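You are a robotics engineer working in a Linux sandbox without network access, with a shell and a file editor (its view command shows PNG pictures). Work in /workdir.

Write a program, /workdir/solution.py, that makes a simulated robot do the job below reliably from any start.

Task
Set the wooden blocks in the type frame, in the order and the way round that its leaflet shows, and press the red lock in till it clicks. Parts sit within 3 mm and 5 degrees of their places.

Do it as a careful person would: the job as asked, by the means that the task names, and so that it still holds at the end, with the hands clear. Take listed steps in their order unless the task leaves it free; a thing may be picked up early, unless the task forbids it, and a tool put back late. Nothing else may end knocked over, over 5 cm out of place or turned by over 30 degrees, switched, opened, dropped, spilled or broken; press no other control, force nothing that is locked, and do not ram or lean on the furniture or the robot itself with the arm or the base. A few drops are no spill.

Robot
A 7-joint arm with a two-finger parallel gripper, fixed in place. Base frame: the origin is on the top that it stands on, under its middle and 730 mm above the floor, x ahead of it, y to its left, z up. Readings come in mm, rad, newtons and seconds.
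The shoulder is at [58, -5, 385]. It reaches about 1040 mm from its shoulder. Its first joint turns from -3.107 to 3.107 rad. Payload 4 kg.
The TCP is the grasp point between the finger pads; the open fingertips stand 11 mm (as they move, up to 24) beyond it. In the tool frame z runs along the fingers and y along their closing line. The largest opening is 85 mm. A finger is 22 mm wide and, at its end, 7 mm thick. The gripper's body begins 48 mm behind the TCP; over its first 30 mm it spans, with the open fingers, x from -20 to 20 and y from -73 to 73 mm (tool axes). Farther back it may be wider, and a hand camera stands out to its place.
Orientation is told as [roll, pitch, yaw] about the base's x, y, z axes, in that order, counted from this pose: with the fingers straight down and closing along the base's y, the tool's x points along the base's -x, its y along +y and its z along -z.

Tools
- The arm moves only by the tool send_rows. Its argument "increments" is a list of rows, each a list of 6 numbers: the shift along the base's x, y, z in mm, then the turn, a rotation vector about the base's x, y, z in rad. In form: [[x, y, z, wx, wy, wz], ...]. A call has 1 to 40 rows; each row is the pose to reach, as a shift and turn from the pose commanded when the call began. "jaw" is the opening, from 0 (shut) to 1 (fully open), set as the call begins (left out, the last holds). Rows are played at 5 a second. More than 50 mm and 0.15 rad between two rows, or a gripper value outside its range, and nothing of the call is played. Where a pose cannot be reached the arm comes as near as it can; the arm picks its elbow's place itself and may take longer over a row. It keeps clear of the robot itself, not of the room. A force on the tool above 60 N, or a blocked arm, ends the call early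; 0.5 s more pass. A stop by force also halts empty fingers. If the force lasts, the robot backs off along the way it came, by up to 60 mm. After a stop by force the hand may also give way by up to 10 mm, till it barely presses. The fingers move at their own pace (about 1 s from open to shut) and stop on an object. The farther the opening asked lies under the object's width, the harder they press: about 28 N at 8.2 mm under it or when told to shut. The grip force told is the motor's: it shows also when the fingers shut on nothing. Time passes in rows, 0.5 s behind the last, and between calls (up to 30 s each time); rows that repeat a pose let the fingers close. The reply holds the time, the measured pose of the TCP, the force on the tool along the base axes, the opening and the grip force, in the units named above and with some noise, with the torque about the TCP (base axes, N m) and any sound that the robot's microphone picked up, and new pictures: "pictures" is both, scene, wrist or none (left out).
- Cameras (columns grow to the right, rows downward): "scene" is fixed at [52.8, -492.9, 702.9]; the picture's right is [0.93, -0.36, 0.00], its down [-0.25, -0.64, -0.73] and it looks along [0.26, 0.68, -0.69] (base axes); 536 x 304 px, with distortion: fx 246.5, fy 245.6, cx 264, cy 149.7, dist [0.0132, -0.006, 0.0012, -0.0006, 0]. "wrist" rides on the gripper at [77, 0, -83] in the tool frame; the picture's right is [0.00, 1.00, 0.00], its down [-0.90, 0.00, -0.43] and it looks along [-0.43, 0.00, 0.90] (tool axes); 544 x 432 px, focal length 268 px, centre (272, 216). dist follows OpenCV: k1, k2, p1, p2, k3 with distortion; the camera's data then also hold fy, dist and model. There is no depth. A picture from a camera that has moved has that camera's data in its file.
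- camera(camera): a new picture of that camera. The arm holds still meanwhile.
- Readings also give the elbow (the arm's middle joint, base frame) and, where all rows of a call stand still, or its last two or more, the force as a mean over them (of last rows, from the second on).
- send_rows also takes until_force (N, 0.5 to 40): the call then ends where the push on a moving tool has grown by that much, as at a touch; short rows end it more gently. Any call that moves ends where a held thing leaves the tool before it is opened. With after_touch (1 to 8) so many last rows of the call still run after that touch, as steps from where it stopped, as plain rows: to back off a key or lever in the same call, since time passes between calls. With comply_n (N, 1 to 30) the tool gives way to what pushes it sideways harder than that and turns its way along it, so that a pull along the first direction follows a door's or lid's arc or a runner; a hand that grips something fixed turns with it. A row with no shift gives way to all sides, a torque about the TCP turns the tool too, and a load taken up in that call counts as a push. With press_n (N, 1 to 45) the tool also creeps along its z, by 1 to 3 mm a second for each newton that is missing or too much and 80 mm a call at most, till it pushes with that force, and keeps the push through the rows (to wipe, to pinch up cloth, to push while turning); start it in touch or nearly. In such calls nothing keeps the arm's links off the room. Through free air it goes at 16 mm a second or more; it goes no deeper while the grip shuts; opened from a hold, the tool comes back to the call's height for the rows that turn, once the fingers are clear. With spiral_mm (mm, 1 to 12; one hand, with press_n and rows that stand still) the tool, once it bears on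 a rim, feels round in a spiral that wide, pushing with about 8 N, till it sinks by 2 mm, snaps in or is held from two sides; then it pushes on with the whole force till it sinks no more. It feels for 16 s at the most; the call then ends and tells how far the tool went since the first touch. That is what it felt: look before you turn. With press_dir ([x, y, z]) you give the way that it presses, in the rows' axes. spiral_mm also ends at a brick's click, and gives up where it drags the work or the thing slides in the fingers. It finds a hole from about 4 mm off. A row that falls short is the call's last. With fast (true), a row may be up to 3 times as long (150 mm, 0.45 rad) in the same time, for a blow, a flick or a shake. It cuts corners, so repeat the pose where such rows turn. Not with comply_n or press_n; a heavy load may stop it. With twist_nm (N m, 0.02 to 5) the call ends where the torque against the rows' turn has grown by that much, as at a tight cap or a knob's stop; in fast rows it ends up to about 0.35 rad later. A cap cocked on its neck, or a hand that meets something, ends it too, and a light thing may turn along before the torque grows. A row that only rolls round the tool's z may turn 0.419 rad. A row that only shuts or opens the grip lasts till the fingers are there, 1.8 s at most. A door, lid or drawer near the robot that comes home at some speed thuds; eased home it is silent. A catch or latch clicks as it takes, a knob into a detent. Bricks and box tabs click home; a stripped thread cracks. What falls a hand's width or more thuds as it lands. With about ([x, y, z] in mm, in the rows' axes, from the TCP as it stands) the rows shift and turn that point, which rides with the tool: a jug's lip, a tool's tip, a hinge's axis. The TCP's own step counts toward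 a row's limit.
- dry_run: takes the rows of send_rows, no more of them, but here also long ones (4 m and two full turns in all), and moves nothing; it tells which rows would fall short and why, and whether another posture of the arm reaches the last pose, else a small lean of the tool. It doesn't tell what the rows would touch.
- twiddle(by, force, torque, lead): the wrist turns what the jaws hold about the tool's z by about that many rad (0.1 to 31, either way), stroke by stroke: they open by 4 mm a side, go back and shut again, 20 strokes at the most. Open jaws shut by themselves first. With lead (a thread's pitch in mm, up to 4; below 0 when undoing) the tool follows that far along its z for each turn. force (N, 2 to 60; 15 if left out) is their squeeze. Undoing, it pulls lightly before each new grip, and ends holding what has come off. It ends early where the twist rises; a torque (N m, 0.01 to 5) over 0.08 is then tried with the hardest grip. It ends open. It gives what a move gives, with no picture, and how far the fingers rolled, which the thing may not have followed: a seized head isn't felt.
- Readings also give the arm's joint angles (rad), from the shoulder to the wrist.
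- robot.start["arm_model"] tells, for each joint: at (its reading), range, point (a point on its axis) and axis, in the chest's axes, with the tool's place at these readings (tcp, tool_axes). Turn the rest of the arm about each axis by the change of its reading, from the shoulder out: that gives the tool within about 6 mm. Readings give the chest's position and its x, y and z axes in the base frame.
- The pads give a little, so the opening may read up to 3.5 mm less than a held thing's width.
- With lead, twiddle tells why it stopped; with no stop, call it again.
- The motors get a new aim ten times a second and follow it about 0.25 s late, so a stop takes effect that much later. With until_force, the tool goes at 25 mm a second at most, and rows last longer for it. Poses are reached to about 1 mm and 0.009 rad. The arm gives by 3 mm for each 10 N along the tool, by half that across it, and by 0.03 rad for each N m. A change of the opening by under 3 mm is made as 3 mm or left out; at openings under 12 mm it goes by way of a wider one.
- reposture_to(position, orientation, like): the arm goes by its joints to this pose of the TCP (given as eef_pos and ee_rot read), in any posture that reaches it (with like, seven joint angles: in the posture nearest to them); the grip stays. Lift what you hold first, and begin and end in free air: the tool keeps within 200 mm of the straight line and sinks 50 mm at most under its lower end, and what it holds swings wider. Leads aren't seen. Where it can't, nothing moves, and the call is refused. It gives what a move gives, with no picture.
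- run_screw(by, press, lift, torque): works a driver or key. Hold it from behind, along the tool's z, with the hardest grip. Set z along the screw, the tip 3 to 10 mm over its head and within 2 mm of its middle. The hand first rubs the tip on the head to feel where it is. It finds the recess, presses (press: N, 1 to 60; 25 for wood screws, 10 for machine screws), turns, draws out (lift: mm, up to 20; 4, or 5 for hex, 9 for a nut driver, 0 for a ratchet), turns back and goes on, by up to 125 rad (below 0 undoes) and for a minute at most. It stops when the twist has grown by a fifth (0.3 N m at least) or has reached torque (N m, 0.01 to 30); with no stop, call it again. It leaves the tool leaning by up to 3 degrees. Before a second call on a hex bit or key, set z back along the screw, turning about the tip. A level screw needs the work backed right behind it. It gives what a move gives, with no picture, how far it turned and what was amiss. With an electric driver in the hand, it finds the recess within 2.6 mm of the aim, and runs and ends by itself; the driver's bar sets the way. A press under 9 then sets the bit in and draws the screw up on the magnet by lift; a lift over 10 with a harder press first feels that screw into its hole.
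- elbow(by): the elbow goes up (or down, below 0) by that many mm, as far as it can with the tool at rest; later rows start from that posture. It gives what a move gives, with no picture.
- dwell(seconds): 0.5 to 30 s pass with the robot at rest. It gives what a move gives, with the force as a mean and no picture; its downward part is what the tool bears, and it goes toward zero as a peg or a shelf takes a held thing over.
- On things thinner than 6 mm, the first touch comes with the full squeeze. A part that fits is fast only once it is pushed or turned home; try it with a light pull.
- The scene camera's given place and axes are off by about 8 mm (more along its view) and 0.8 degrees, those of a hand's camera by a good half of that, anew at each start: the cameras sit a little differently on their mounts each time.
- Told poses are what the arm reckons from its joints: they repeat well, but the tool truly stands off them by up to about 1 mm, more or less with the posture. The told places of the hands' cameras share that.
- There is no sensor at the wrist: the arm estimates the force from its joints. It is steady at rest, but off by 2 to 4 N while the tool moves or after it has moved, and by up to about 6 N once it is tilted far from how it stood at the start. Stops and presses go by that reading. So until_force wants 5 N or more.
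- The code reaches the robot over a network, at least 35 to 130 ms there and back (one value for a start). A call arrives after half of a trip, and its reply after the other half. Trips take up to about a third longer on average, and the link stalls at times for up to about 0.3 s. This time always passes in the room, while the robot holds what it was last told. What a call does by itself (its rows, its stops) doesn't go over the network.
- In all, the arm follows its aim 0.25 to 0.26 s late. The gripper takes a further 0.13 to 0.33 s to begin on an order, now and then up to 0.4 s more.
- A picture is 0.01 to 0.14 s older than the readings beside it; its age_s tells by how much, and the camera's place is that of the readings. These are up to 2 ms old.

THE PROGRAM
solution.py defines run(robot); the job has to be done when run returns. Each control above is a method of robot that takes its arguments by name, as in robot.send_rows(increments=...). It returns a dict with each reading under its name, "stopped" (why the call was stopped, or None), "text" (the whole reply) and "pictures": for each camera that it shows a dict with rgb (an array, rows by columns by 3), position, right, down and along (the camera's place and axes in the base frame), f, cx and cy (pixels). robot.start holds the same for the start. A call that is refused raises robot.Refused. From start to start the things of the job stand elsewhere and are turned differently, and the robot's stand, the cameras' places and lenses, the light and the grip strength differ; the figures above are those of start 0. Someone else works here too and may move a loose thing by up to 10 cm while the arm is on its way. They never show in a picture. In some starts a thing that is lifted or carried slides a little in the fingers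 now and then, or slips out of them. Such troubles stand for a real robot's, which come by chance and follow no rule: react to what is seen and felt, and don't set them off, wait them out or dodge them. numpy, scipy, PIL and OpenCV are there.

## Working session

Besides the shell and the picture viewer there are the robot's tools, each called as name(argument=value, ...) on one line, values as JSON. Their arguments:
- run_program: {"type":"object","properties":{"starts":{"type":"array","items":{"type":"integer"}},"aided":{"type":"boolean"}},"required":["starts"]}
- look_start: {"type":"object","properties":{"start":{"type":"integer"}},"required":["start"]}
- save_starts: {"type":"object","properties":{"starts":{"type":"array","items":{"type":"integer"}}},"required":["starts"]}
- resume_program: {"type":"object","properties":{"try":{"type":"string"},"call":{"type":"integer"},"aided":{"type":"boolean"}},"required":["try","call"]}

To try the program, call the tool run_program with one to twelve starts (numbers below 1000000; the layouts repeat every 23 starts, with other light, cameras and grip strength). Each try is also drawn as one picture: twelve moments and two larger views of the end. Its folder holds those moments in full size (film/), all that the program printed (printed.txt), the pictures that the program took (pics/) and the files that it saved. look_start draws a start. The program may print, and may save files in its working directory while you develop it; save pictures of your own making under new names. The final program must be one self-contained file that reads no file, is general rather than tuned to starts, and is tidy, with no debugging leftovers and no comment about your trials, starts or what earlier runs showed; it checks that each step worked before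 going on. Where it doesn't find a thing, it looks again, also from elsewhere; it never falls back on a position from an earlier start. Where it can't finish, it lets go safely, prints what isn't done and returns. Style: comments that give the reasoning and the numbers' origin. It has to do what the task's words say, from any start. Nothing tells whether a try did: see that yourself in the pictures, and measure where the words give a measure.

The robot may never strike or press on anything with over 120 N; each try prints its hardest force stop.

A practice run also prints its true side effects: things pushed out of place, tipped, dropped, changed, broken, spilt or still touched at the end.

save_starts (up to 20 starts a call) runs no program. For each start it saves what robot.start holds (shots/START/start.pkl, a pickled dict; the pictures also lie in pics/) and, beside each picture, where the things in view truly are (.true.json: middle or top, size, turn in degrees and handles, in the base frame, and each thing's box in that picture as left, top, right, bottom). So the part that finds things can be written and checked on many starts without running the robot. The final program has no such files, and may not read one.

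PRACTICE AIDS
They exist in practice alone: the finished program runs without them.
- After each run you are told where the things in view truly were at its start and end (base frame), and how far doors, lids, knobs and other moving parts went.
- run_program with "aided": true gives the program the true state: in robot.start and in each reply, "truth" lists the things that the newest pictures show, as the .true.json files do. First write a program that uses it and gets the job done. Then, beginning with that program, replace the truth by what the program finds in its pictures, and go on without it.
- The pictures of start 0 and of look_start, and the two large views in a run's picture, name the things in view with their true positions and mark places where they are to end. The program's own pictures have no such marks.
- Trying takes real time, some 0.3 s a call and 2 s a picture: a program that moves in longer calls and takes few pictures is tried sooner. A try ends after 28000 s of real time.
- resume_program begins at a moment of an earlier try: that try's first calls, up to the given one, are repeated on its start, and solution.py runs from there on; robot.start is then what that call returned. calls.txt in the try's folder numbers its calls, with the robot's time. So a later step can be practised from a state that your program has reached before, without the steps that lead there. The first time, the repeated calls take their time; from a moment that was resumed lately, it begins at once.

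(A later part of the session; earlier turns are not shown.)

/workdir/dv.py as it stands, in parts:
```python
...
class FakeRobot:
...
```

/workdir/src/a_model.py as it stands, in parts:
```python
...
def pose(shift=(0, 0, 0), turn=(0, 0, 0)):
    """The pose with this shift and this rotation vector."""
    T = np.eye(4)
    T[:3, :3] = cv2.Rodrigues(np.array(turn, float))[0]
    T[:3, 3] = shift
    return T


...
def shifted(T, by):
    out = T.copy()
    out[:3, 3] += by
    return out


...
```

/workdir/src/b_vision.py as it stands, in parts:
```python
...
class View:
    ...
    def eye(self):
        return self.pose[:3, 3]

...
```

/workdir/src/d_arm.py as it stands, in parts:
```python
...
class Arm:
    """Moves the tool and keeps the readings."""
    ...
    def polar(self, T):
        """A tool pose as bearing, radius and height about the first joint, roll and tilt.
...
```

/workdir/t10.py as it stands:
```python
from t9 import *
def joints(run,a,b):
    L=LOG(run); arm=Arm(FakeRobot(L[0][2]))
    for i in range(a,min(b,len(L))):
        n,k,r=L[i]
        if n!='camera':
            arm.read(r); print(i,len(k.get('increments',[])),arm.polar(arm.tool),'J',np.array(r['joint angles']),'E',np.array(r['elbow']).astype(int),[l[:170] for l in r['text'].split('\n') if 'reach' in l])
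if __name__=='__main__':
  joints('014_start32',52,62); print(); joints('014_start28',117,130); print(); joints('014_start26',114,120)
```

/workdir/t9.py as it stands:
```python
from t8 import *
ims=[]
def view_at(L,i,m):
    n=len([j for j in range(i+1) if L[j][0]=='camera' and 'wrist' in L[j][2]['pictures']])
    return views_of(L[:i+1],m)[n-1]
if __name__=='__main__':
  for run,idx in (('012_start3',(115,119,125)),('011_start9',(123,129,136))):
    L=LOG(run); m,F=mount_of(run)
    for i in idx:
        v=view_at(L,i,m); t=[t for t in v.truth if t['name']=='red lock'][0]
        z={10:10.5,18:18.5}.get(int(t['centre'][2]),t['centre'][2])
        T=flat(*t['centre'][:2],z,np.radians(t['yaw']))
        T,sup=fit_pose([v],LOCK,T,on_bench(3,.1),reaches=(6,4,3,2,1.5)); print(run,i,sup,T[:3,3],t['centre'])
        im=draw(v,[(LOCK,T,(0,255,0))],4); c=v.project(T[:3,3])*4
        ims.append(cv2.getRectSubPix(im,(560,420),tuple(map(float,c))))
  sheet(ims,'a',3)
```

View /workdir/tmp/a.png

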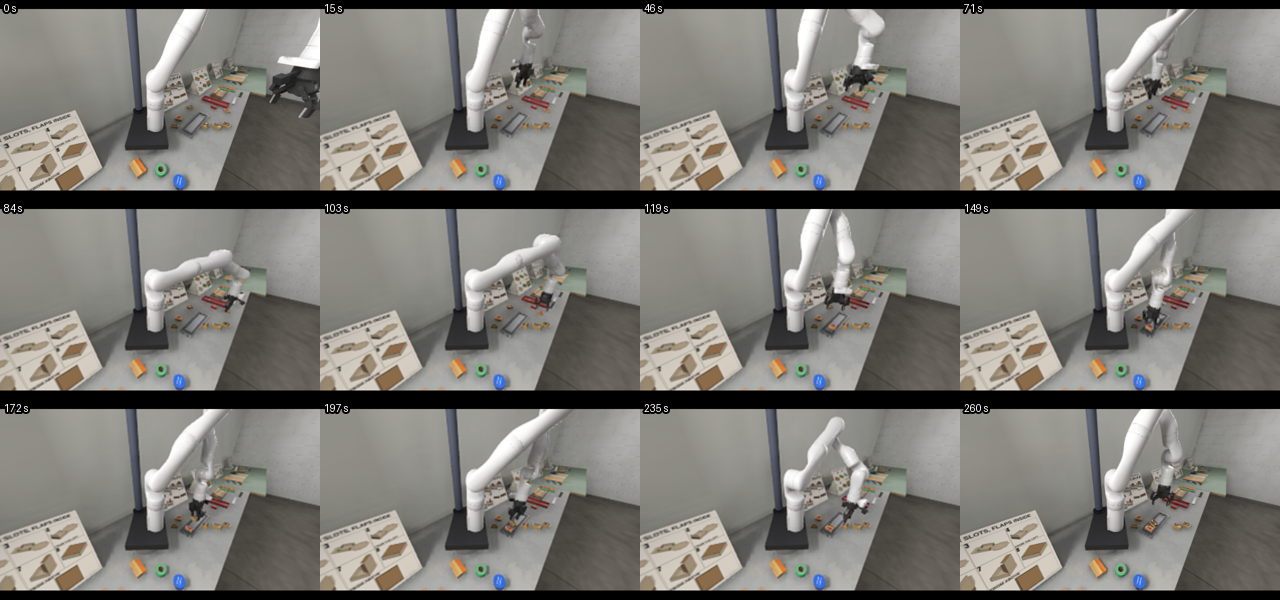

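```bash
cd /workdir; export OMP_NUM_THREADS=1 OPENBLAS_NUM_THREADS=1; cat > t11.py <<'E'
from t10 import *
L=LOG('014_start28'); M=L[0][2]['arm_model']; arm=Arm(FakeRobot(L[0][2]))
def fk(q):
    T=np.eye(4)
    for a,p,ax,x in zip(M['at'],M['point'],M['axis'],q):
        T=T@pose(p)@pose(turn=np.array(ax)*(x-a))@pose(-np.array(p))
    E=pose(M['tcp']); E[:3,:3]=np.array(M['tool_axes']).T
    return shifted(T@E,L[0][2]['chest position'])
def canon(T):
    way=T[:3,3]-arm.hand*T[:3,2]-arm.shoulder; d=np.linalg.norm(way)
    bend=np.arccos((d*d-arm.upper**2-arm.fore**2)/(2*arm.upper*arm.fore))
    sag=np.arctan2(arm.upper*np.sin(bend),arm.fore+arm.upper*np.cos(bend))
    lean=np.arccos(way[2]/d)-(bend-sag); p=arm.polar(T)
    return np.array([p[0],lean,0,bend,0,np.pi-lean-bend,p[3]])
if __name__=='__main__':
  for run,ii in (('014_start28',(96,109,111,117,122,124,126,128)),('014_start32',(59,61))):
    LL=LOG(run)
    for i in ii:
        q=np.array(LL[i][2]['joint angles']); T=fk(q); c=canon(T)
        P=np.array([fk(q+(c-q)*s)[:3,3]-T[:3,3] for s in np.linspace(0,1,21)])
        print(i,q,c,'swing %.0f'%np.linalg.norm(P,axis=1).max(),'z %.0f %.0f'%(P[:,2].min(),P[:,2].max()),'end',P[-1])
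E
python3 t11.py
```

```text
96 [ 0.56  0.87  0.76  2.28  1.8  -0.57 -1.07] [0.03 0.74 0.   2.27 0.   0.14 0.75] swing 78 z -4 0 end [-0.1   1.46  0.06]
109 [ 0.77  0.82  0.66  2.48  1.48 -0.46 -0.96] [ 0.3   0.73  0.    2.47  0.   -0.05  0.49] swing 38 z -5 0 end [-1.16  1.18  0.07]
111 [ 0.88  0.98  0.92  2.11  1.89 -0.77 -3.06] [ 0.27  0.77  0.    2.09  0.    0.28 -1.08] swing 118 z -7 0 end [0.85 1.75 0.05]
117 [ 0.8   0.82  0.63  2.33  1.76 -0.46 -1.58] [0.35 0.73 0.   2.32 0.   0.09 0.19] swing 60 z -3 0 end [-1.13  1.17  0.07]
122 [ 0.98  0.58  0.78  2.2   2.44 -0.63 -1.41] [0.42 0.48 0.   2.18 0.   0.48 1.01] swing 152 z -1 27 end [-1.47  0.93  0.02]
124 [ 0.56  0.46  0.56  2.32  2.59 -0.48 -0.56] [0.13 0.43 0.   2.31 0.   0.41 2.  ] swing 126 z 0 22 end [-1.76  1.17  0.03]
126 [ 0.76  0.57  1.17  2.51  2.14 -0.64 -1.98] [-0.07  0.35  0.    2.48  0.    0.3  -0.  ] swing 110 z -4 1 end [-1.51  1.59  0.03]
128 [ 0.86  1.66  2.17  2.37  1.96 -2.05 -3.06] [ 0.09  0.41  0.    2.35  0.    0.39 -1.58] swing 231 z -54 0 end [-1.69  1.3   0.03]
59 [ 0.09  1.26 -0.91  1.2  -2.14 -1.12  1.3 ] [ 0.47  1.06  0.    1.22  0.    0.86 -1.25] swing 257 z -2 88 end [-1.27  0.99 -0.01]
61 [-0.02  1.54 -1.46  1.22 -1.64 -1.47  3.06] [0.48 1.05 0.   1.24 0.   0.84 0.64] swing 268 z -10 65 end [-3.47 -0.14 -0.01]
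```

```bash
cd /workdir && ls && wc -l src/*.py shim.py && cat build.sh && cat shim.py
```

```text
__pycache__
build.sh
cal.py
cal2.py
cal3.py
dev.py
dv.py
ed.py
lib0.py
pics
rep.py
runs
shim.py
shots
solution.py
src
src_v1
start0
t1.py
t10.py
t11.py
t2.py
t3.py
t4.py
t5.py
t6.py
t7.py
t8.py
t9.py
tmp
  298 src/a_model.py
  279 src/b_vision.py
  221 src/c_parts.py
  134 src/d_arm.py
  223 src/e_plan.py
  439 src/f_job.py
   41 shim.py
 1635 total
cd /workdir; cat src/*.py shim.py > solution.py; python3 -m py_compile solution.py


# ---- development shim (not part of the final program)
import pickle as _pk, traceback as _tb
np.set_printoptions(precision=2,suppress=True,linewidth=200)
_out=open('notes.txt','w')
def note(*a): print(*[np.round(x,2) if isinstance(x,(float,tuple)) else x for x in a],file=_out,flush=True)
class _Spy:
    def __init__(s, r): s._r=r; s.start=r.start; s.Refused=r.Refused; s.log=[('start',{},r.start)]
    def __getattr__(s, n):
        f=getattr(s._r,n)
        def g(**k):
            out=f(**k); s.log.append((n,k,out))
            extra=[l for l in out['text'].split('\n') if l.split(':')[0] not in ('clock','eef_pos','ee_rot','force','mean force','wrist_torque','width','grasp_force','joint angles','elbow','chest position','chest axes',"joints allow a turn about the tool's z of",'stops so far')]
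            if n=='send_rows': note('   #%d t=%.0f'%(len(s.log)-1,out['clock']),len(k['increments']),{a:np.round(b,2).tolist() for a,b in k.items() if a!='increments'} or '',out['eef_pos'],'F',out['force'],'w',out['width'],[e[:130] for e in extra] or '')
            else: note('   #%d'%(len(s.log)-1),n)
            return out
        return g
_run=run
def run(robot):
    spy=_Spy(robot)
    try: _run(spy)
    except Exception: print(_tb.format_exc())
    finally: _pk.dump(spy.log,open('log.pkl','wb'))
DROP=0.6
if DROP:
    _carry=Job.carry; _done=set()
    def _c(s,place):
        g=s.held; rng=np.random.default_rng(int(abs(s.scout.first_tool[:3,3].sum()*10))+PARTS.index(g.part)*7+SEED)
        if g.part not in _done and s.room.way_in(g) is not None and rng.random()<DROP:
            _done.add(g.part)
            poses=s.room.route(raised(place@inverse(g.G),g.part,g.G),g.load())
            if poses:
                k=max(0,len(poses)-1-int(rng.integers(0,3)))
                if k: s.arm.follow(poses[:k])
                P=shifted(poses[k],np.r_[rng.uniform(-12,12,2),0])
                s.arm.follow([P]); s.arm.follow([P],jaw=(g.span+8)/85); note('INJECTED DROP',g.part.name)
                return s.holding() and False
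        return _carry(s,place)
    Job.carry=_c
SEED=0
```

```bash
cd /workdir && cat src/a_model.py src/d_arm.py
```

```text
"""Set the wood type in its frame as the leaflet shows, and press the red lock home.

The leaflet reads "set mirror-wise, from the left": drop, T, N, I, R, P, leaf, all
upright when the frame's brass pin is on the right, and last the lock, onto the pin.

The program finds the frame, calibrates the hand camera on it, and then takes part
after part: look, grip by the two ends, measure how it sits in the fingers, lower it
into the channel by feel, slide it up to its neighbour, look again.  A part that can't
go straight in (out of the wrist's range, hemmed in, tumbled) is first set down afresh.

Lengths are mm, angles rad, forces N.  A pose is a 4 x 4 matrix in the base frame.
"""
import copy
import functools
import itertools

import cv2
import numpy as np
from scipy.spatial.transform import Rotation

# ---------------------------------------------------------------- poses

X, Y, Z = np.eye(3)


def pose(shift=(0, 0, 0), turn=(0, 0, 0)):
    """The pose with this shift and this rotation vector."""
    T = np.eye(4)
    T[:3, :3] = cv2.Rodrigues(np.array(turn, float))[0]
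    T[:3, 3] = shift
    return T


def flat(x, y, z, yaw):
    return pose((x, y, z), (0, 0, yaw))


def inverse(T):
    out = np.eye(4)
    out[:3, :3] = T[:3, :3].T
    out[:3, 3] = -T[:3, 3] @ T[:3, :3]
    return out


def apply(T, points):
    return np.asarray(points, float) @ T[:3, :3].T + T[:3, 3]


def shifted(T, by):
    out = T.copy()
    out[:3, 3] += by
    return out


def turned(T, by):
    """The pose turned about its own origin by a rotation vector in base axes."""
    out = pose(turn=by) @ T
    out[:3, 3] = T[:3, 3]
    return out


def turn_of(T):
    return Rotation.from_matrix(T[:3, :3]).as_rotvec()


def yaw_of(T):
    return np.arctan2(T[1, 0], T[0, 0])


def tilt_of(T):
    return np.arccos(np.clip(T[2, 2], -1, 1))


def wrap(angle):
    return (angle + np.pi) % (2 * np.pi) - np.pi


def gap(A, B):
    """Distance and angle between two poses."""
    return np.linalg.norm(A[:3, 3] - B[:3, 3]), np.linalg.norm(turn_of(inverse(A) @ B))


def unit(v):
    return v / (np.linalg.norm(v, axis=-1, keepdims=True) + 1e-12)


CUBE = np.array(list(itertools.product((-1, 1), repeat=3)), float)


class Box:
    """A cuboid between two corners given in the axes of a pose."""

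    def __init__(self, T, low, high):
        self.into = inverse(T @ pose(np.add(low, high) / 2))
        self.half = np.subtract(high, low) / 2

    def distance(self, points):
        """Signed distance of points from the surface, below 0 inside."""
        x, y, z = d = np.abs(self.into[:3, :3] @ points.T + self.into[:3, 3:]) - self.half[:, None]
        return np.sqrt((np.maximum(d, 0) ** 2).sum(0)) + np.minimum(np.maximum(np.maximum(x, y), z), 0)

    def hides(self, eye, points):
        """Which points lie behind the box, seen from the eye (slab test)."""
        start = apply(self.into, eye)
        way = apply(self.into, points) - start + 1e-9
        a, b = (-self.half - start) / way, (self.half - start) / way
        enter, leave = np.minimum(a, b).max(1), np.maximum(a, b).min(1)
        return (enter < leave) & (enter < 0.99) & (leave > 0)


class Post:
    """An upright cylinder on the bench."""

    def __init__(self, x, y, radius, top):
        self.x, self.y, self.radius, self.top = x, y, radius, top

    def distance(self, points):
        return np.maximum(np.hypot(points[:, 0] - self.x, points[:, 1] - self.y) - self.radius,
                          points[:, 2] - self.top)


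# ---------------------------------------------------------------- the things of the job
# Sizes are those of the things themselves: outlines measured in calibrated hand-camera
# pictures, heights by touch.  A part's origin is its middle; x runs along the row
# toward the pin, y toward the top of the letter, z out of the printing face.

LENGTH, BODY, RELIEF = 50.0, 21.0, 2.3
NEUTRAL, WOOD, RUDDY, UNKNOWN = range(4)        # colour classes; ruddy is pink or red


def arc(x, y, radius, start, end, n=7):
    a = np.radians(np.linspace(start, end, n))
    return list(zip(x + radius * np.cos(a), y + radius * np.sin(a)))


def along_outline(outline, spacing):
    """Points on a closed polygon's sides, clear of its corners, and the sides' directions."""
    points, ways = [], []
    for a, b in zip(outline, np.roll(outline, -1, axis=0)):
        n = max(1, int(np.linalg.norm(b - a) / spacing))
        points += [a + (b - a) * (i + 1) / (n + 1) for i in range(n)]
        ways += [unit(b - a)] * n
    return np.array(points), np.array(ways)


class Part:
    """A block or the lock.  The glyph is its outline (anticlockwise), then any hole (clockwise)."""

    def __init__(self, name, width, glyph=(), ink=UNKNOWN, colour=WOOD, either_way=False, bevel=0.1):
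        self.name, self.width, self.ink, self.colour = name, width, ink, colour
        self.either_way = either_way            # the same after half a turn
        self.bevel = bevel                      # its rounded edges show this far inside its size
        self.half = np.array([width, LENGTH, BODY]) / 2
        self.corners = CUBE * self.half
        self.glyph = [np.c_[g, np.full(len(g), BODY / 2)] for g in glyph]

    def box(self, T):
        return Box(T, -self.half, self.half + (RELIEF if self.glyph else 0) * Z)

    def lowest(self, T):
        """The height of its lowest point at a pose."""
        return apply(T, np.vstack([self.corners, *(g + RELIEF * Z for g in self.glyph)]))[:, 2].min()

    def edges(self, eye):
        """The edges seen from the eye: points, directions, and the brighter side if it is known."""
        points, ways, brighter = [], [], []
        steps = np.linspace(-0.8, 0.8, 11)[:, None]
        for axis, s, t in itertools.product(range(3), (-1, 1), (-1, 1)):
            way, a, b = np.roll(np.eye(3), -axis, axis=0) * [[1], [s], [t]]
            middle = (a + b) * (self.half - self.bevel)
            low, high = sorted(unit(eye - middle) @ n for n in (a, b))
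            # A face seen at a grazing angle has two edges too close to tell apart.
            if high > 0.15 and not 0 < low < 0.15:
                points.append(middle + steps * way * self.half)
                ways.append(np.tile(way, (len(steps), 1)))
                brighter.append(np.zeros((len(steps), 3)))
        if unit(eye)[2] > 0.3:
            for outline in self.glyph:
                p, w = along_outline(outline, 3.0)
                # The relief's walls are inked: where they show, the ink ends at their foot.
                p[np.sum(np.cross(w, Z) * (eye - p), axis=1) < 0, 2] += RELIEF
                points.append(p)
                ways.append(w)
                brighter.append(np.cross(w, Z))
        return np.vstack(points), np.vstack(ways), np.vstack(brighter)


BLOCKS = [
    Part("drop", 27, [[(0, 19)] + arc(0, -8, 9.6, 159, 381, 10)], ink=RUDDY),
    Part("T", 31, [[(13, 20), (-13, 20), (-13, 12.5), (-3.75, 12.5), (-3.75, -20), (3.75, -20),
                    (3.75, 12.5), (13, 12.5)]]),
    Part("N", 40, [[(17.5, 20), (10.3, 20), (-10, -7.2), (-10, 20), (-17.5, 20), (-17.5, -20),
                    (-10.3, -20), (10, 7.2), (10, -20), (17.5, -20)]], either_way=True),
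    Part("I", 19, [[(3.75, 20), (-3.75, 20), (-3.75, -20), (3.75, -20)]], either_way=True),
    Part("R", 37, [[(16, 20)] + arc(-3.5, 7.5, 12.5, 90, 264)
                   + [(-15.2, -20), (-7.2, -20), (2.8, -5), (8.5, -5), (8.5, -20), (16, -20)],
                   [(8.5, 2.5)] + arc(-3.5, 7.5, 5, 270, 90, 5) + [(8.5, 12.5)]]),
    Part("P", 34, [[(14.5, 20)] + arc(-2, 7.5, 12.5, 90, 270) + [(7, -5), (7, -20), (14.5, -20)],
                   [(7, 2.5)] + arc(-2, 7.5, 5, 270, 90, 5) + [(7, 12.5)]]),
    Part("leaf", 44, [[(-10.5, 17.6), (-12.4, 10.5), (-11.9, 4.3), (-9.3, -2), (-4.6, -7),
                       (1, -10.5), (6.3, -11.6), (10.8, -19.3), (12.8, -17.7), (8.4, -9.5),
                       (9.4, -2.6), (8.3, 3.7), (5.4, 9.3), (0.4, 14.3), (-5.3, 17.1)]], ink=RUDDY),
]
LOCK = Part("lock", 24, colour=RUDDY, either_way=True, bevel=0.3)
PARTS = BLOCKS + [LOCK]

# The frame: origin on the bench under its middle, x toward the pin, y toward the leaflet.
FLOOR, RIM = 8.0, 18.0                          # heights of the channel's floor and of its rim
INNER, OUTER, PLATE = (129.4, 25.5), (141.4, 37.5), (163.4, 43.5)       # half sizes
PIN_X, PIN_TOP = 117.0, 21.0


class FrameShape:
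    """The frame's edges, with the way the brightness steps across each."""

    @staticmethod
    def edges(eye):
        points, ways, brighter = [], [], []
        for (a, b), facing in ((INNER, -1), (OUTER, 1)):
            p, w = along_outline(np.array([(a, b, RIM), (-a, b, RIM), (-a, -b, RIM), (a, -b, RIM)]),
                                 4.0)
            normal = np.cross(w, Z) * facing
            slant = np.sum(unit(eye - p) * normal, axis=1)
            # The rim's top is darker than the plate, and its walls are darker still.  A wall
            # under 1.5 pixels wide (of 268 to the radian) is lost in the blur.
            wide = slant * (RIM - FLOOR) / np.linalg.norm(eye - p, axis=1) > 1.5 / 268
            for chosen, drop, sign in ((slant < 0, 0, 1), (wide, 0, -1), (wide, RIM - FLOOR, 1)):
                points.append(p[chosen] - drop * Z)
                ways.append(w[chosen])
                brighter.append(normal[chosen] * sign)
        return np.vstack(points), np.vstack(ways), np.vstack(brighter)

    @staticmethod
    def boxes(T):
        (a, b), (c, d) = INNER, OUTER
        return [Box(T, (-c, b, 0), (c, d, RIM)), Box(T, (-c, -d, 0), (c, -b, RIM)),
                Box(T, (a, -d, 0), (c, d, RIM)), Box(T, (-c, -d, 0), (-a, d, RIM)),
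                Box(T, (-PLATE[0], -PLATE[1], 0), (*PLATE, FLOOR))]


class Leaflet:
    """A 420 x 297 sheet on a stand.  Origin in the middle of its foot, y the way it leans."""

    SLOPE = pose(turn=np.radians(63) * X)

    @classmethod
    def edges(cls, eye):
        p, w = along_outline(np.array([(210, 0, 0), (210, 297, 0), (-210, 297, 0), (-210, 0, 0.0)]), 8)
        return apply(cls.SLOPE, p), apply(cls.SLOPE, w), apply(cls.SLOPE, np.cross(Z, w))

    @classmethod
    def box(cls, T):
        """The sheet and the stand behind it, 2 mm larger for the fit's error."""
        return Box(T @ cls.SLOPE, (-212, -2, -175), (212, 299, 2))


# ---------------------------------------------------------------- the hand

FINGER = 11.0                                   # half a finger's width
CAMERA = np.array([77.0, 0.0, -83.0])


def tip_reach(opening):
    """How far the fingertips stand beyond the TCP: they swing on an arc (felt on the bench)."""
    return np.interp(opening, (0, 17, 34, 51, 68, 85), (24.0, 24.3, 23.1, 21.0, 17.0, 11.0))


def loft(spacing, a, b):
    """Points filling the solid between two rectangles, each (x from, to, y from, to, z)."""
    a, b, points = np.array(a, float), np.array(b, float), []

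    def between(low, high):
        return np.linspace(low, high, int(np.ceil(abs(high - low) / spacing)) + 1)

    for z in between(a[4], b[4]):
        x0, x1, y0, y1, _ = a + (b - a) * (z - a[4]) / (b[4] - a[4])
        points += itertools.product(between(x0, x1), between(y0, y1), [z])
    return np.array(points)


def finger_pieces(opening):
    """The convex pieces of both fingers, as points in tool axes."""
    h, tip = opening / 2, tip_reach(opening)
    knuckle = (-20, 20, 5, max(h + 31, 68), -52)
    pieces = [loft(5.5, (-FINGER, FINGER, h, h + 7.5, tip), (-FINGER, FINGER, h, h + 7.5, tip - 39)),
              loft(8, (-7.5, 7.5, h + 7, h + 12, tip - 6), (-8, 8, h + 7, h + 19, tip - 36)),
              loft(14, (-19, 19, h - 3, h + 22, tip - 38), knuckle),
              loft(20, knuckle, (-20, 20, 0, 73, -78))]
    return pieces + [p * (1, -1, 1) for p in pieces]


@functools.lru_cache(maxsize=None)
def hand_points(opening):
    """The fingers, the palm, the wrist up to its bend, and the camera."""
    return np.vstack(finger_pieces(opening) + [
        loft(25, (-38, 38, -45, 45, -78), (-45, 45, -45, 45, -160)),
        loft(45, (-45, 45, -45, 45, -160), (-50, 50, -60, 60, -330)),
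        loft(20, (55, 100, -48, 48, -72), (40, 100, -48, 48, -115))])

# ---------------------------------------------------------------- the arm

DOWN = np.diag([1.0, -1.0, -1.0, 1.0])          # fingers down, camera toward +x
TOLD_ZERO = np.diag([-1.0, 1.0, -1.0])          # the tool's axes at roll, pitch and yaw 0


class Arm:
    """Moves the tool and keeps the readings."""

    def __init__(self, robot):
        self.robot = robot
        self.read(robot.start)
        self.aim = self.tool.copy()             # the commanded pose, from which rows count
        self.mount = np.eye(4)
        # The camera's told place and the tool's differ by a steady shift of a millimetre or so.
        self.offset = robot.start["pictures"]["wrist"]["position"] - apply(self.tool, CAMERA)
        model = robot.start["arm_model"]
        joints = np.array(model["point"]) + robot.start["chest position"]
        self.shoulder = np.append(joints[0, :2], joints[1, 2])
        self.upper, self.fore = np.linalg.norm(np.diff(joints[[1, 3, 5]], axis=0), axis=1)
        self.hand = np.linalg.norm(np.subtract(model["tcp"], model["point"][5]))
        self.bend_limit, self.wrist_limit = model["range"][3][1], model["range"][5][1]

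    def read(self, reply):
        self.reply = reply
        self.tool = pose(reply["eef_pos"])
        self.tool[:3, :3] = Rotation.from_euler("xyz", reply["ee_rot"]).as_matrix() @ TOLD_ZERO
        self.opening = reply["width"]

    def look(self):
        """A new picture of the hand camera."""
        return self.view(self.robot.camera(camera="wrist"))

    def view(self, reply):
        picture = dict(reply["pictures"]["wrist"])
        picture["position"] = picture["position"] - self.offset
        return View(picture, self.mount, self.tool, self.opening)

    def follow(self, poses, **options):
        """Play the poses as rows.  True if the last was reached with nothing in the way."""
        for first in range(0, len(poses), 40):
            part = poses[first:first + 40]
            rows = [[*(T[:3, 3] - self.aim[:3, 3]), *turn_of(T @ inverse(self.aim))] for T in part]
            self.read(self.robot.send_rows(increments=np.array(rows).tolist(), **options))
            if self.reply["stopped"] or "out of reach" in self.reply["text"]:
                self.aim = self.tool.copy()
                return False
            # Readings scatter by half a millimetre round the commanded pose; leaning a
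            # little toward them removes what a stop has left wrong in the belief.
            self.aim = blend(part[-1], self.tool, 0.25)
        return True

    def straight(self, goal, step=30.0, **options):
        """Go there along a line, by step mm a row (five rows a second)."""
        distance, angle = gap(self.aim, goal)
        n = int(max(distance / step, angle / 0.1)) + 1
        return self.follow([blend(self.aim, goal, (i + 1) / n) for i in range(n)], **options)

    def feel(self, goal, step, force):
        """Go there in short steps, but stop at a touch of that force.  True if nothing was met."""
        self.aim = blend(self.aim, self.tool, 0.5)
        return self.straight(goal, step, until_force=force)

    def spiral(self, radius, force):
        """Bear down and feel round for a hole."""
        self.follow([self.aim] * 5, press_n=force, press_dir=[0, 0, -1], spiral_mm=radius)
        self.aim = self.tool.copy()

    def grip(self, opening):
        """Open or shut the fingers; the single row lasts till they are there."""
        self.follow([self.aim], jaw=float(np.clip(opening / 85, 0, 1)))

    def polar(self, T):
        """A tool pose as bearing, radius and height about the first joint, roll and tilt.

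        The roll is the camera's heading counted from outward, close to the last joint's angle.
        """
        x, y = T[:2, 3] - self.shoulder[:2]
        upright = T @ DOWN
        tilt = unit(np.cross(Z, upright[:3, 2])) * tilt_of(upright)
        heading = yaw_of(pose(turn=-tilt) @ upright)
        bearing = np.arctan2(y, x)
        return np.array([bearing, np.hypot(x, y), T[2, 3], wrap(heading - bearing),
                         *apply(pose(turn=-heading * Z), tilt)[:2]])

    def from_polar(self, p):
        point = self.shoulder[:2] + p[1] * np.array([np.cos(p[0]), np.sin(p[0])])
        return flat(*point, p[2], p[0] + p[3]) @ pose(turn=(p[4], p[5], 0)) @ DOWN

    def here(self):
        """The polar form of the present pose, with the roll on the side where the wrist is."""
        p = self.polar(self.aim)
        if abs(p[3]) > 2.6 and p[3] * self.reply["joint angles"][6] < 0:
            p[3] -= np.sign(p[3]) * 2 * np.pi
        return p

    def sweep(self, stations, step):
        """Rows through polar stations: they go round the base and never across the wrist's stop."""
        poses = []
        for a, b in zip(stations, stations[1:]):
            d = b - a
            length = np.linalg.norm((d[0] * max(a[1], b[1]), d[1], d[2]))
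            n = int(max(length / step, np.linalg.norm((d[0] + d[3], d[4], d[5])) / 0.13)) + 1
            poses += [self.from_polar(a + d * (i + 1) / n) for i in range(n)]
        return poses

    def slack(self, T):
        """How far the joints stay from their stops at this tool pose, in rad."""
        way = T[:3, 3] - self.hand * T[:3, 2] - self.shoulder
        d = np.linalg.norm(way)
        bend = np.arccos(np.clip((d * d - self.upper ** 2 - self.fore ** 2)
                                 / (2 * self.upper * self.fore), -1, 1))
        sag = np.arctan2(self.upper * np.sin(bend), self.fore + self.upper * np.cos(bend))
        forearm = apply(pose(turn=sag * unit(np.cross(Z, way))), unit(way))
        wrist = np.arccos(np.clip(forearm @ T[:3, 2], -1, 1))
        # Near full stretch (a bend under 0.3) the arm has little say over its tool.
        slack = min(self.bend_limit - bend, bend - 0.3, self.wrist_limit - wrist)
        # The robot's mast stands behind its left shoulder: the farther the arm turns that way,
        # the more the upper arm has to lean forward to keep the elbow off the mast's head.
        lean = np.arccos(way[2] / d) - (bend - sag)
        return min(slack, lean - np.clip(0.5 * np.arctan2(way[1], way[0]) - 0.08, 0, 0.45))

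    def reaches(self, T):
        # Beyond a roll of 2.5 the arm swings its elbow far out to spare the last joint.
        return self.slack(T) > 0.03 and abs(self.polar(T)[3]) < 2.5


def blend(A, B, share):
    """The pose that share of the way from A to B."""
    T = pose(turn=share * turn_of(B @ inverse(A))) @ A
    T[:3, 3] = A[:3, 3] + share * (B[:3, 3] - A[:3, 3])
    return T
```

```bash
cd /workdir && cat src/e_plan.py
```

```text
# ---------------------------------------------------------------- planning

CARRY = 42.0        # height of a carried part's underside: 10 over the row, and no far fall
ENTRY = 6.0         # a part goes down this far right of its place, then slides up to it
# The robot's own stand, measured in its pictures, with 8 mm to spare: foot, plate, column, mast.
STAND = [Post(0, 0, 124, 76), Box(np.eye(4), (-130, -143, 60), (128, 223, 109)),
         Post(60, 0, 60, 440), Post(-70, 130, 50, 1200)]


def slot(part):
    """A part's place in the frame's axes.

    The row has 2.8 mm of slack.  The blocks use half of it, so that the lock goes in freely.
    """
    i = PARTS.index(part)
    x = -INNER[0] + sum(p.width + 0.15 for p in PARTS[:i]) + 0.3 + part.width / 2
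    return pose((PIN_X if part is LOCK else x, 0, FLOOR + BODY / 2))


def raised(tool, part, G):
    """The tool pose above this one at which a part, sitting at G in the hand, is at carrying height."""
    return shifted(tool, max(20.0, CARRY - part.lowest(tool @ G)) * Z)


class Grip:
    """How the fingers take a part: G is the part's pose in the tool's axes."""

    def __init__(self, part, G, spare=14, cost=0.0):
        self.part, self.G, self.cost = part, G, cost
        self.axis = int(np.abs(G[1, :3]).argmax())
        self.span = int(2 * part.half[self.axis])
        self.opening = self.span + spare

    def load(self):
        """Points of the shut hand and of the part in it."""
        w, l, h = self.part.half
        body = loft(12, (-w, w, -l, l, -h), (-w, w, -l, l, h))
        return np.vstack([hand_points(self.span), apply(self.G, body)])


def grips(part, T, axes, leans, shifts, depths, spares):
    """Ways to take a part that lies at T between two of its faces, the plainest first."""
    found = []
    for axis, sign, lean, depth in itertools.product(axes, (1, -1), leans, depths):
        closing = sign * T[:3, axis]
        if abs(closing[2]) > 0.6:
            continue
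        down = unit(closing * closing[2] - Z)
        square = pose(T[:3, 3])
        square[:3, :3] = np.c_[np.cross(closing, down), closing, down]
        tip = tip_reach(2 * part.half[axis] - 2)
        pad = apply(pose(turn=-lean * Y), loft(2, (-FINGER, FINGER, 0, 0, tip),
                                               (-FINGER, FINGER, 0, 0, tip - 30)))
        # The pad's lowest corner goes to that depth below the part's middle, and the patch
        # where it touches the part is centred on it.
        sink = depth - pad[:, 2].max()
        touching = pad[:, 2] + sink > -np.abs(down @ T[:3, :3]) @ part.half
        room = np.abs(square[:3, 0] @ T[:3, :3]) @ part.half - 3
        for shift, spare in itertools.product(shifts, spares):
            if abs(shift) < room:
                tool = square @ pose((shift - pad[touching, 0].mean(), 0, sink), -lean * Y)
                cost = 20 * abs(lean) + 0.5 * abs(shift) + 0.6 * (14 - spare) - 0.3 * depth
                found.append(Grip(part, inverse(tool) @ T, spare, cost))
    return sorted(found, key=lambda g: g.cost)


def row_grips(part, T, leans=(0, -0.12, 0.12, -0.24, 0.24, -0.36, 0.36), spares=(14, 8)):
    """Grips with which the part can go into the channel.

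    They take it by its ends and stop 1 mm above its middle: that is 1.5 above the rim.
    """
    return grips(part, T, (1,), leans, (0, -2.5, 2.5, -5, 5, -9, 9), (-1,), spares)


class Room:
    """What is known of the bench, and the search for ways through it."""

    def __init__(self, arm):
        self.arm = arm
        self.frame, self.leaflet = None, None
        self.fixed, self.screens = list(STAND), []
        self.parts = {}

    def furnish(self, frame, leaflet):
        self.frame, self.leaflet, self.screens = frame, leaflet, [Leaflet.box(leaflet)]
        # Beside the job's 80 cm of bench lie other jobs' low things, and their leaflets behind.
        self.fixed = STAND + FrameShape.boxes(frame) + self.screens + [
            Box(frame, (-900, 430, 0), (900, 600, 900)),
            Box(frame, (400, -130, 0), (500, 130, 28)), Box(frame, (500, -240, 0), (900, 430, 45)),
            Box(frame, (-900, -240, 0), (-420, 430, 45)),
            Box(frame, (460, 160, 0), (900, 430, 270)), Box(frame, (-900, 160, 0), (-460, 430, 270))]

    def at_slot(self, part, T):
        """Whether a pose is the part's place, by the task's 3 mm and 5 degrees.

        Along the row 4 mm will do, as each part pushes the one before it home.
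        """
        off = inverse(self.frame @ slot(part)) @ T
        return np.all(np.abs(off[:3, 3]) < (4, 3, 3)) and any(
            gap(off, pose(turn=k * np.pi * Z))[1] < np.radians(5) for k in range(1 + part.either_way))

    def in_row(self, part):
        return part in self.parts and self.at_slot(part, self.parts[part])

    def on_frame(self, part):
        return np.all(np.abs(apply(inverse(self.frame), self.parts[part][:3, 3])[:2]) < np.add(OUTER, 5))

    def enter(self, part, T):
        """Record a part's pose.  In the row, the channel tells it better than a picture."""
        self.parts[part] = self.frame @ slot(part) if self.at_slot(part, T) else T

    def in_the_way(self, due):
        """A later part that has to leave the frame before this one can go in, else None."""
        later = [p for p in PARTS[PARTS.index(due) + 1:] if p in self.parts and self.on_frame(p)]
        # While the part is merely out of sight, those that stand in their places stay.
        return max((p for p in later if due in self.parts or not self.in_row(p)), default=None,
                   key=lambda p: (round(self.parts[p][2, 3]), PARTS.index(p)))

    def neighbours(self, part):
        """The loose parts within the hand's width of a part, the nearest first."""
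        apart = {p: gap(T, self.parts[part])[0] for p, T in self.parts.items()}
        return sorted((p for p in apart if 0 < apart[p] < 90 and not self.in_row(p)), key=apart.get)

    def clearance(self, tool, points, but=None):
        """The least distance of points, given in the tool's axes, from anything."""
        points = apply(tool, points)
        things = self.fixed + [p.box(T) for p, T in self.parts.items() if p is not but]
        return min(points[:, 2].min(), *(thing.distance(points).min() for thing in things))

    def lane(self, tool, grip, opening):
        """The least clearance of the hand, shut and open, on its way down to a part and back."""
        top = raised(tool, grip.part, grip.G)
        if not (self.arm.reaches(tool) and self.arm.reaches(top)):
            return -np.inf
        least = np.inf
        for share, width in ((0, opening), (0, grip.span), (0.3, opening), (1, opening)):
            least = min(least, self.clearance(blend(tool, top, share), hand_points(width), grip.part))
            if least < 0:
                break
        return least

    def takes(self, candidates, T):
        """Those of the grips that the hand can reach at a part's pose, the best first."""
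        rated = []
        for grip in candidates:
            tool = T @ inverse(grip.G)
            room = self.lane(tool, grip, grip.opening)
            if room > 1.0:
                cost = grip.cost + 3 * max(0, 4 - room) + 2 * max(0, abs(self.arm.polar(tool)[3]) - 1.8)
                rated.append((cost, grip))
            # No grip further down the list can beat one that is cheaper than its bare cost.
            while rated and min(c for c, _ in rated) <= grip.cost + 1e-6:
                rated.sort(key=lambda r: r[0])
                yield rated.pop(0)[1]
        yield from (grip for _, grip in sorted(rated, key=lambda r: r[0]))

    def way_in(self, grip):
        """The part's pose in its slot if this grip can set it there, else None."""
        place = self.frame @ slot(grip.part)
        ways = [place @ pose(turn=k * np.pi * Z) for k in range(1 + grip.part.either_way)]
        ways = [T for T in ways if grip.axis == 1
                and self.lane(T @ inverse(grip.G), grip, grip.span + 8) > 0.4]
        return min(ways, key=lambda T: abs(self.arm.polar(T @ inverse(grip.G))[3]), default=None)

    def way_down(self, grip, near):
        """A pose on the bench at which this grip can leave the part in a better state, else None."""
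        part = grip.part
        spots = apply(self.frame, [(x, y, 0) for x in range(-320, 321, 20) for y in range(-180, 181, 20)])
        things = self.fixed + [p.box(T) for p, T in self.parts.items() if p is not part]
        room = np.min([thing.distance(spots + 5 * Z) for thing in things], axis=0)
        radius = np.linalg.norm((spots - self.arm.shoulder)[:, :2], axis=1)
        spots = spots[(room > 55) & (radius > 280) & (radius < 620)]
        spots = spots[np.argsort(np.linalg.norm(spots - near[:3, 3], axis=1))][:60:4]
        # A part that lies on its face needs two quarter turns, with a new grip between them.
        ways = [UPRIGHT] if near[2, 2] > -0.7 else ON_EDGE
        for spot, way, turn in itertools.product(spots, ways, (0, 1, -1, 2, -2, 3, -3, 4)):
            T = resting(part, spot[:2], yaw_of(self.frame) + turn * np.pi / 4, way)
            if self.lane(T @ inverse(grip.G), grip, grip.span + 14) > 3 and (
                    way is not UPRIGHT or self.straight_in(part, T, row_grips(part, T, spares=(14,)))):
                return T
        return None

    def straight_in(self, part, T, candidates):
        return next((g for g in self.takes(candidates, T) if self.way_in(g) is not None), None)

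    def plan(self, part, into_row):
        """The grip to take a part with: one that leads into the row, else one to set it down afresh."""
        T = self.parts[part]
        grip = self.straight_in(part, T, row_grips(part, T)) if into_row and T[2, 2] > 0.7 else None
        if grip:
            return grip
        leans = np.arange(-1.2, 0.8, 0.15) if T[2, 2] < 0.7 else np.arange(-0.75, 0.8, 0.15)
        candidates = grips(part, T, (0, 1), leans, (0, -6, 6, -12, 12, -18, 18), (4, -1), (14, 7))
        return next((g for g in self.takes(candidates, T) if self.way_down(g, T) is not None), None)

    def route(self, goal, points, but=None):
        """Rows to the goal that keep these points of the hand clear of things, or None."""
        arm = self.arm
        start, end = arm.here(), arm.polar(goal)
        # Where the hand begins or ends in a tight spot, no more than that can be asked on the way.
        room = min(8.0, *(self.clearance(T, points, but) - 1 for T in (arm.aim, goal)))
        slack = min(0.01, arm.slack(arm.aim) - 0.01)
        # If the direct way is barred, go by a point at which the wrist does its turning.
        low, high = sorted((start[0], end[0]))
        top = max(start[2], end[2])
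        hubs = np.array(list(itertools.product(np.arange(low - 0.4, high + 0.41, 0.2),
                                               range(250, 651, 80), {top, top + 50, max(top, 310)})))
        points_at = np.array([arm.from_polar(np.r_[hub, 0, 0, 0])[:3, 3] for hub in hubs])
        length = sum(np.linalg.norm(points_at - T[:3, 3], axis=1) for T in (arm.aim, goal))
        detours = [[]] + [[np.r_[hub, start[3:]], np.r_[hub, end[3:]]]
                          for hub in hubs[np.argsort(length + 2 * hubs[:, 2])]]
        for detour in detours:
            poses = arm.sweep([start, *detour, end], 30)
            if all(arm.slack(T) > slack and self.clearance(T, points, but) > room for T in poses):
                return poses
        return None

    def go(self, goal, opening):
        """Take the empty hand there, opening it on the way.  True if it arrives."""
        poses = self.route(goal, hand_points(opening))
        return poses is not None and self.arm.follow(poses, jaw=opening / 85)
```

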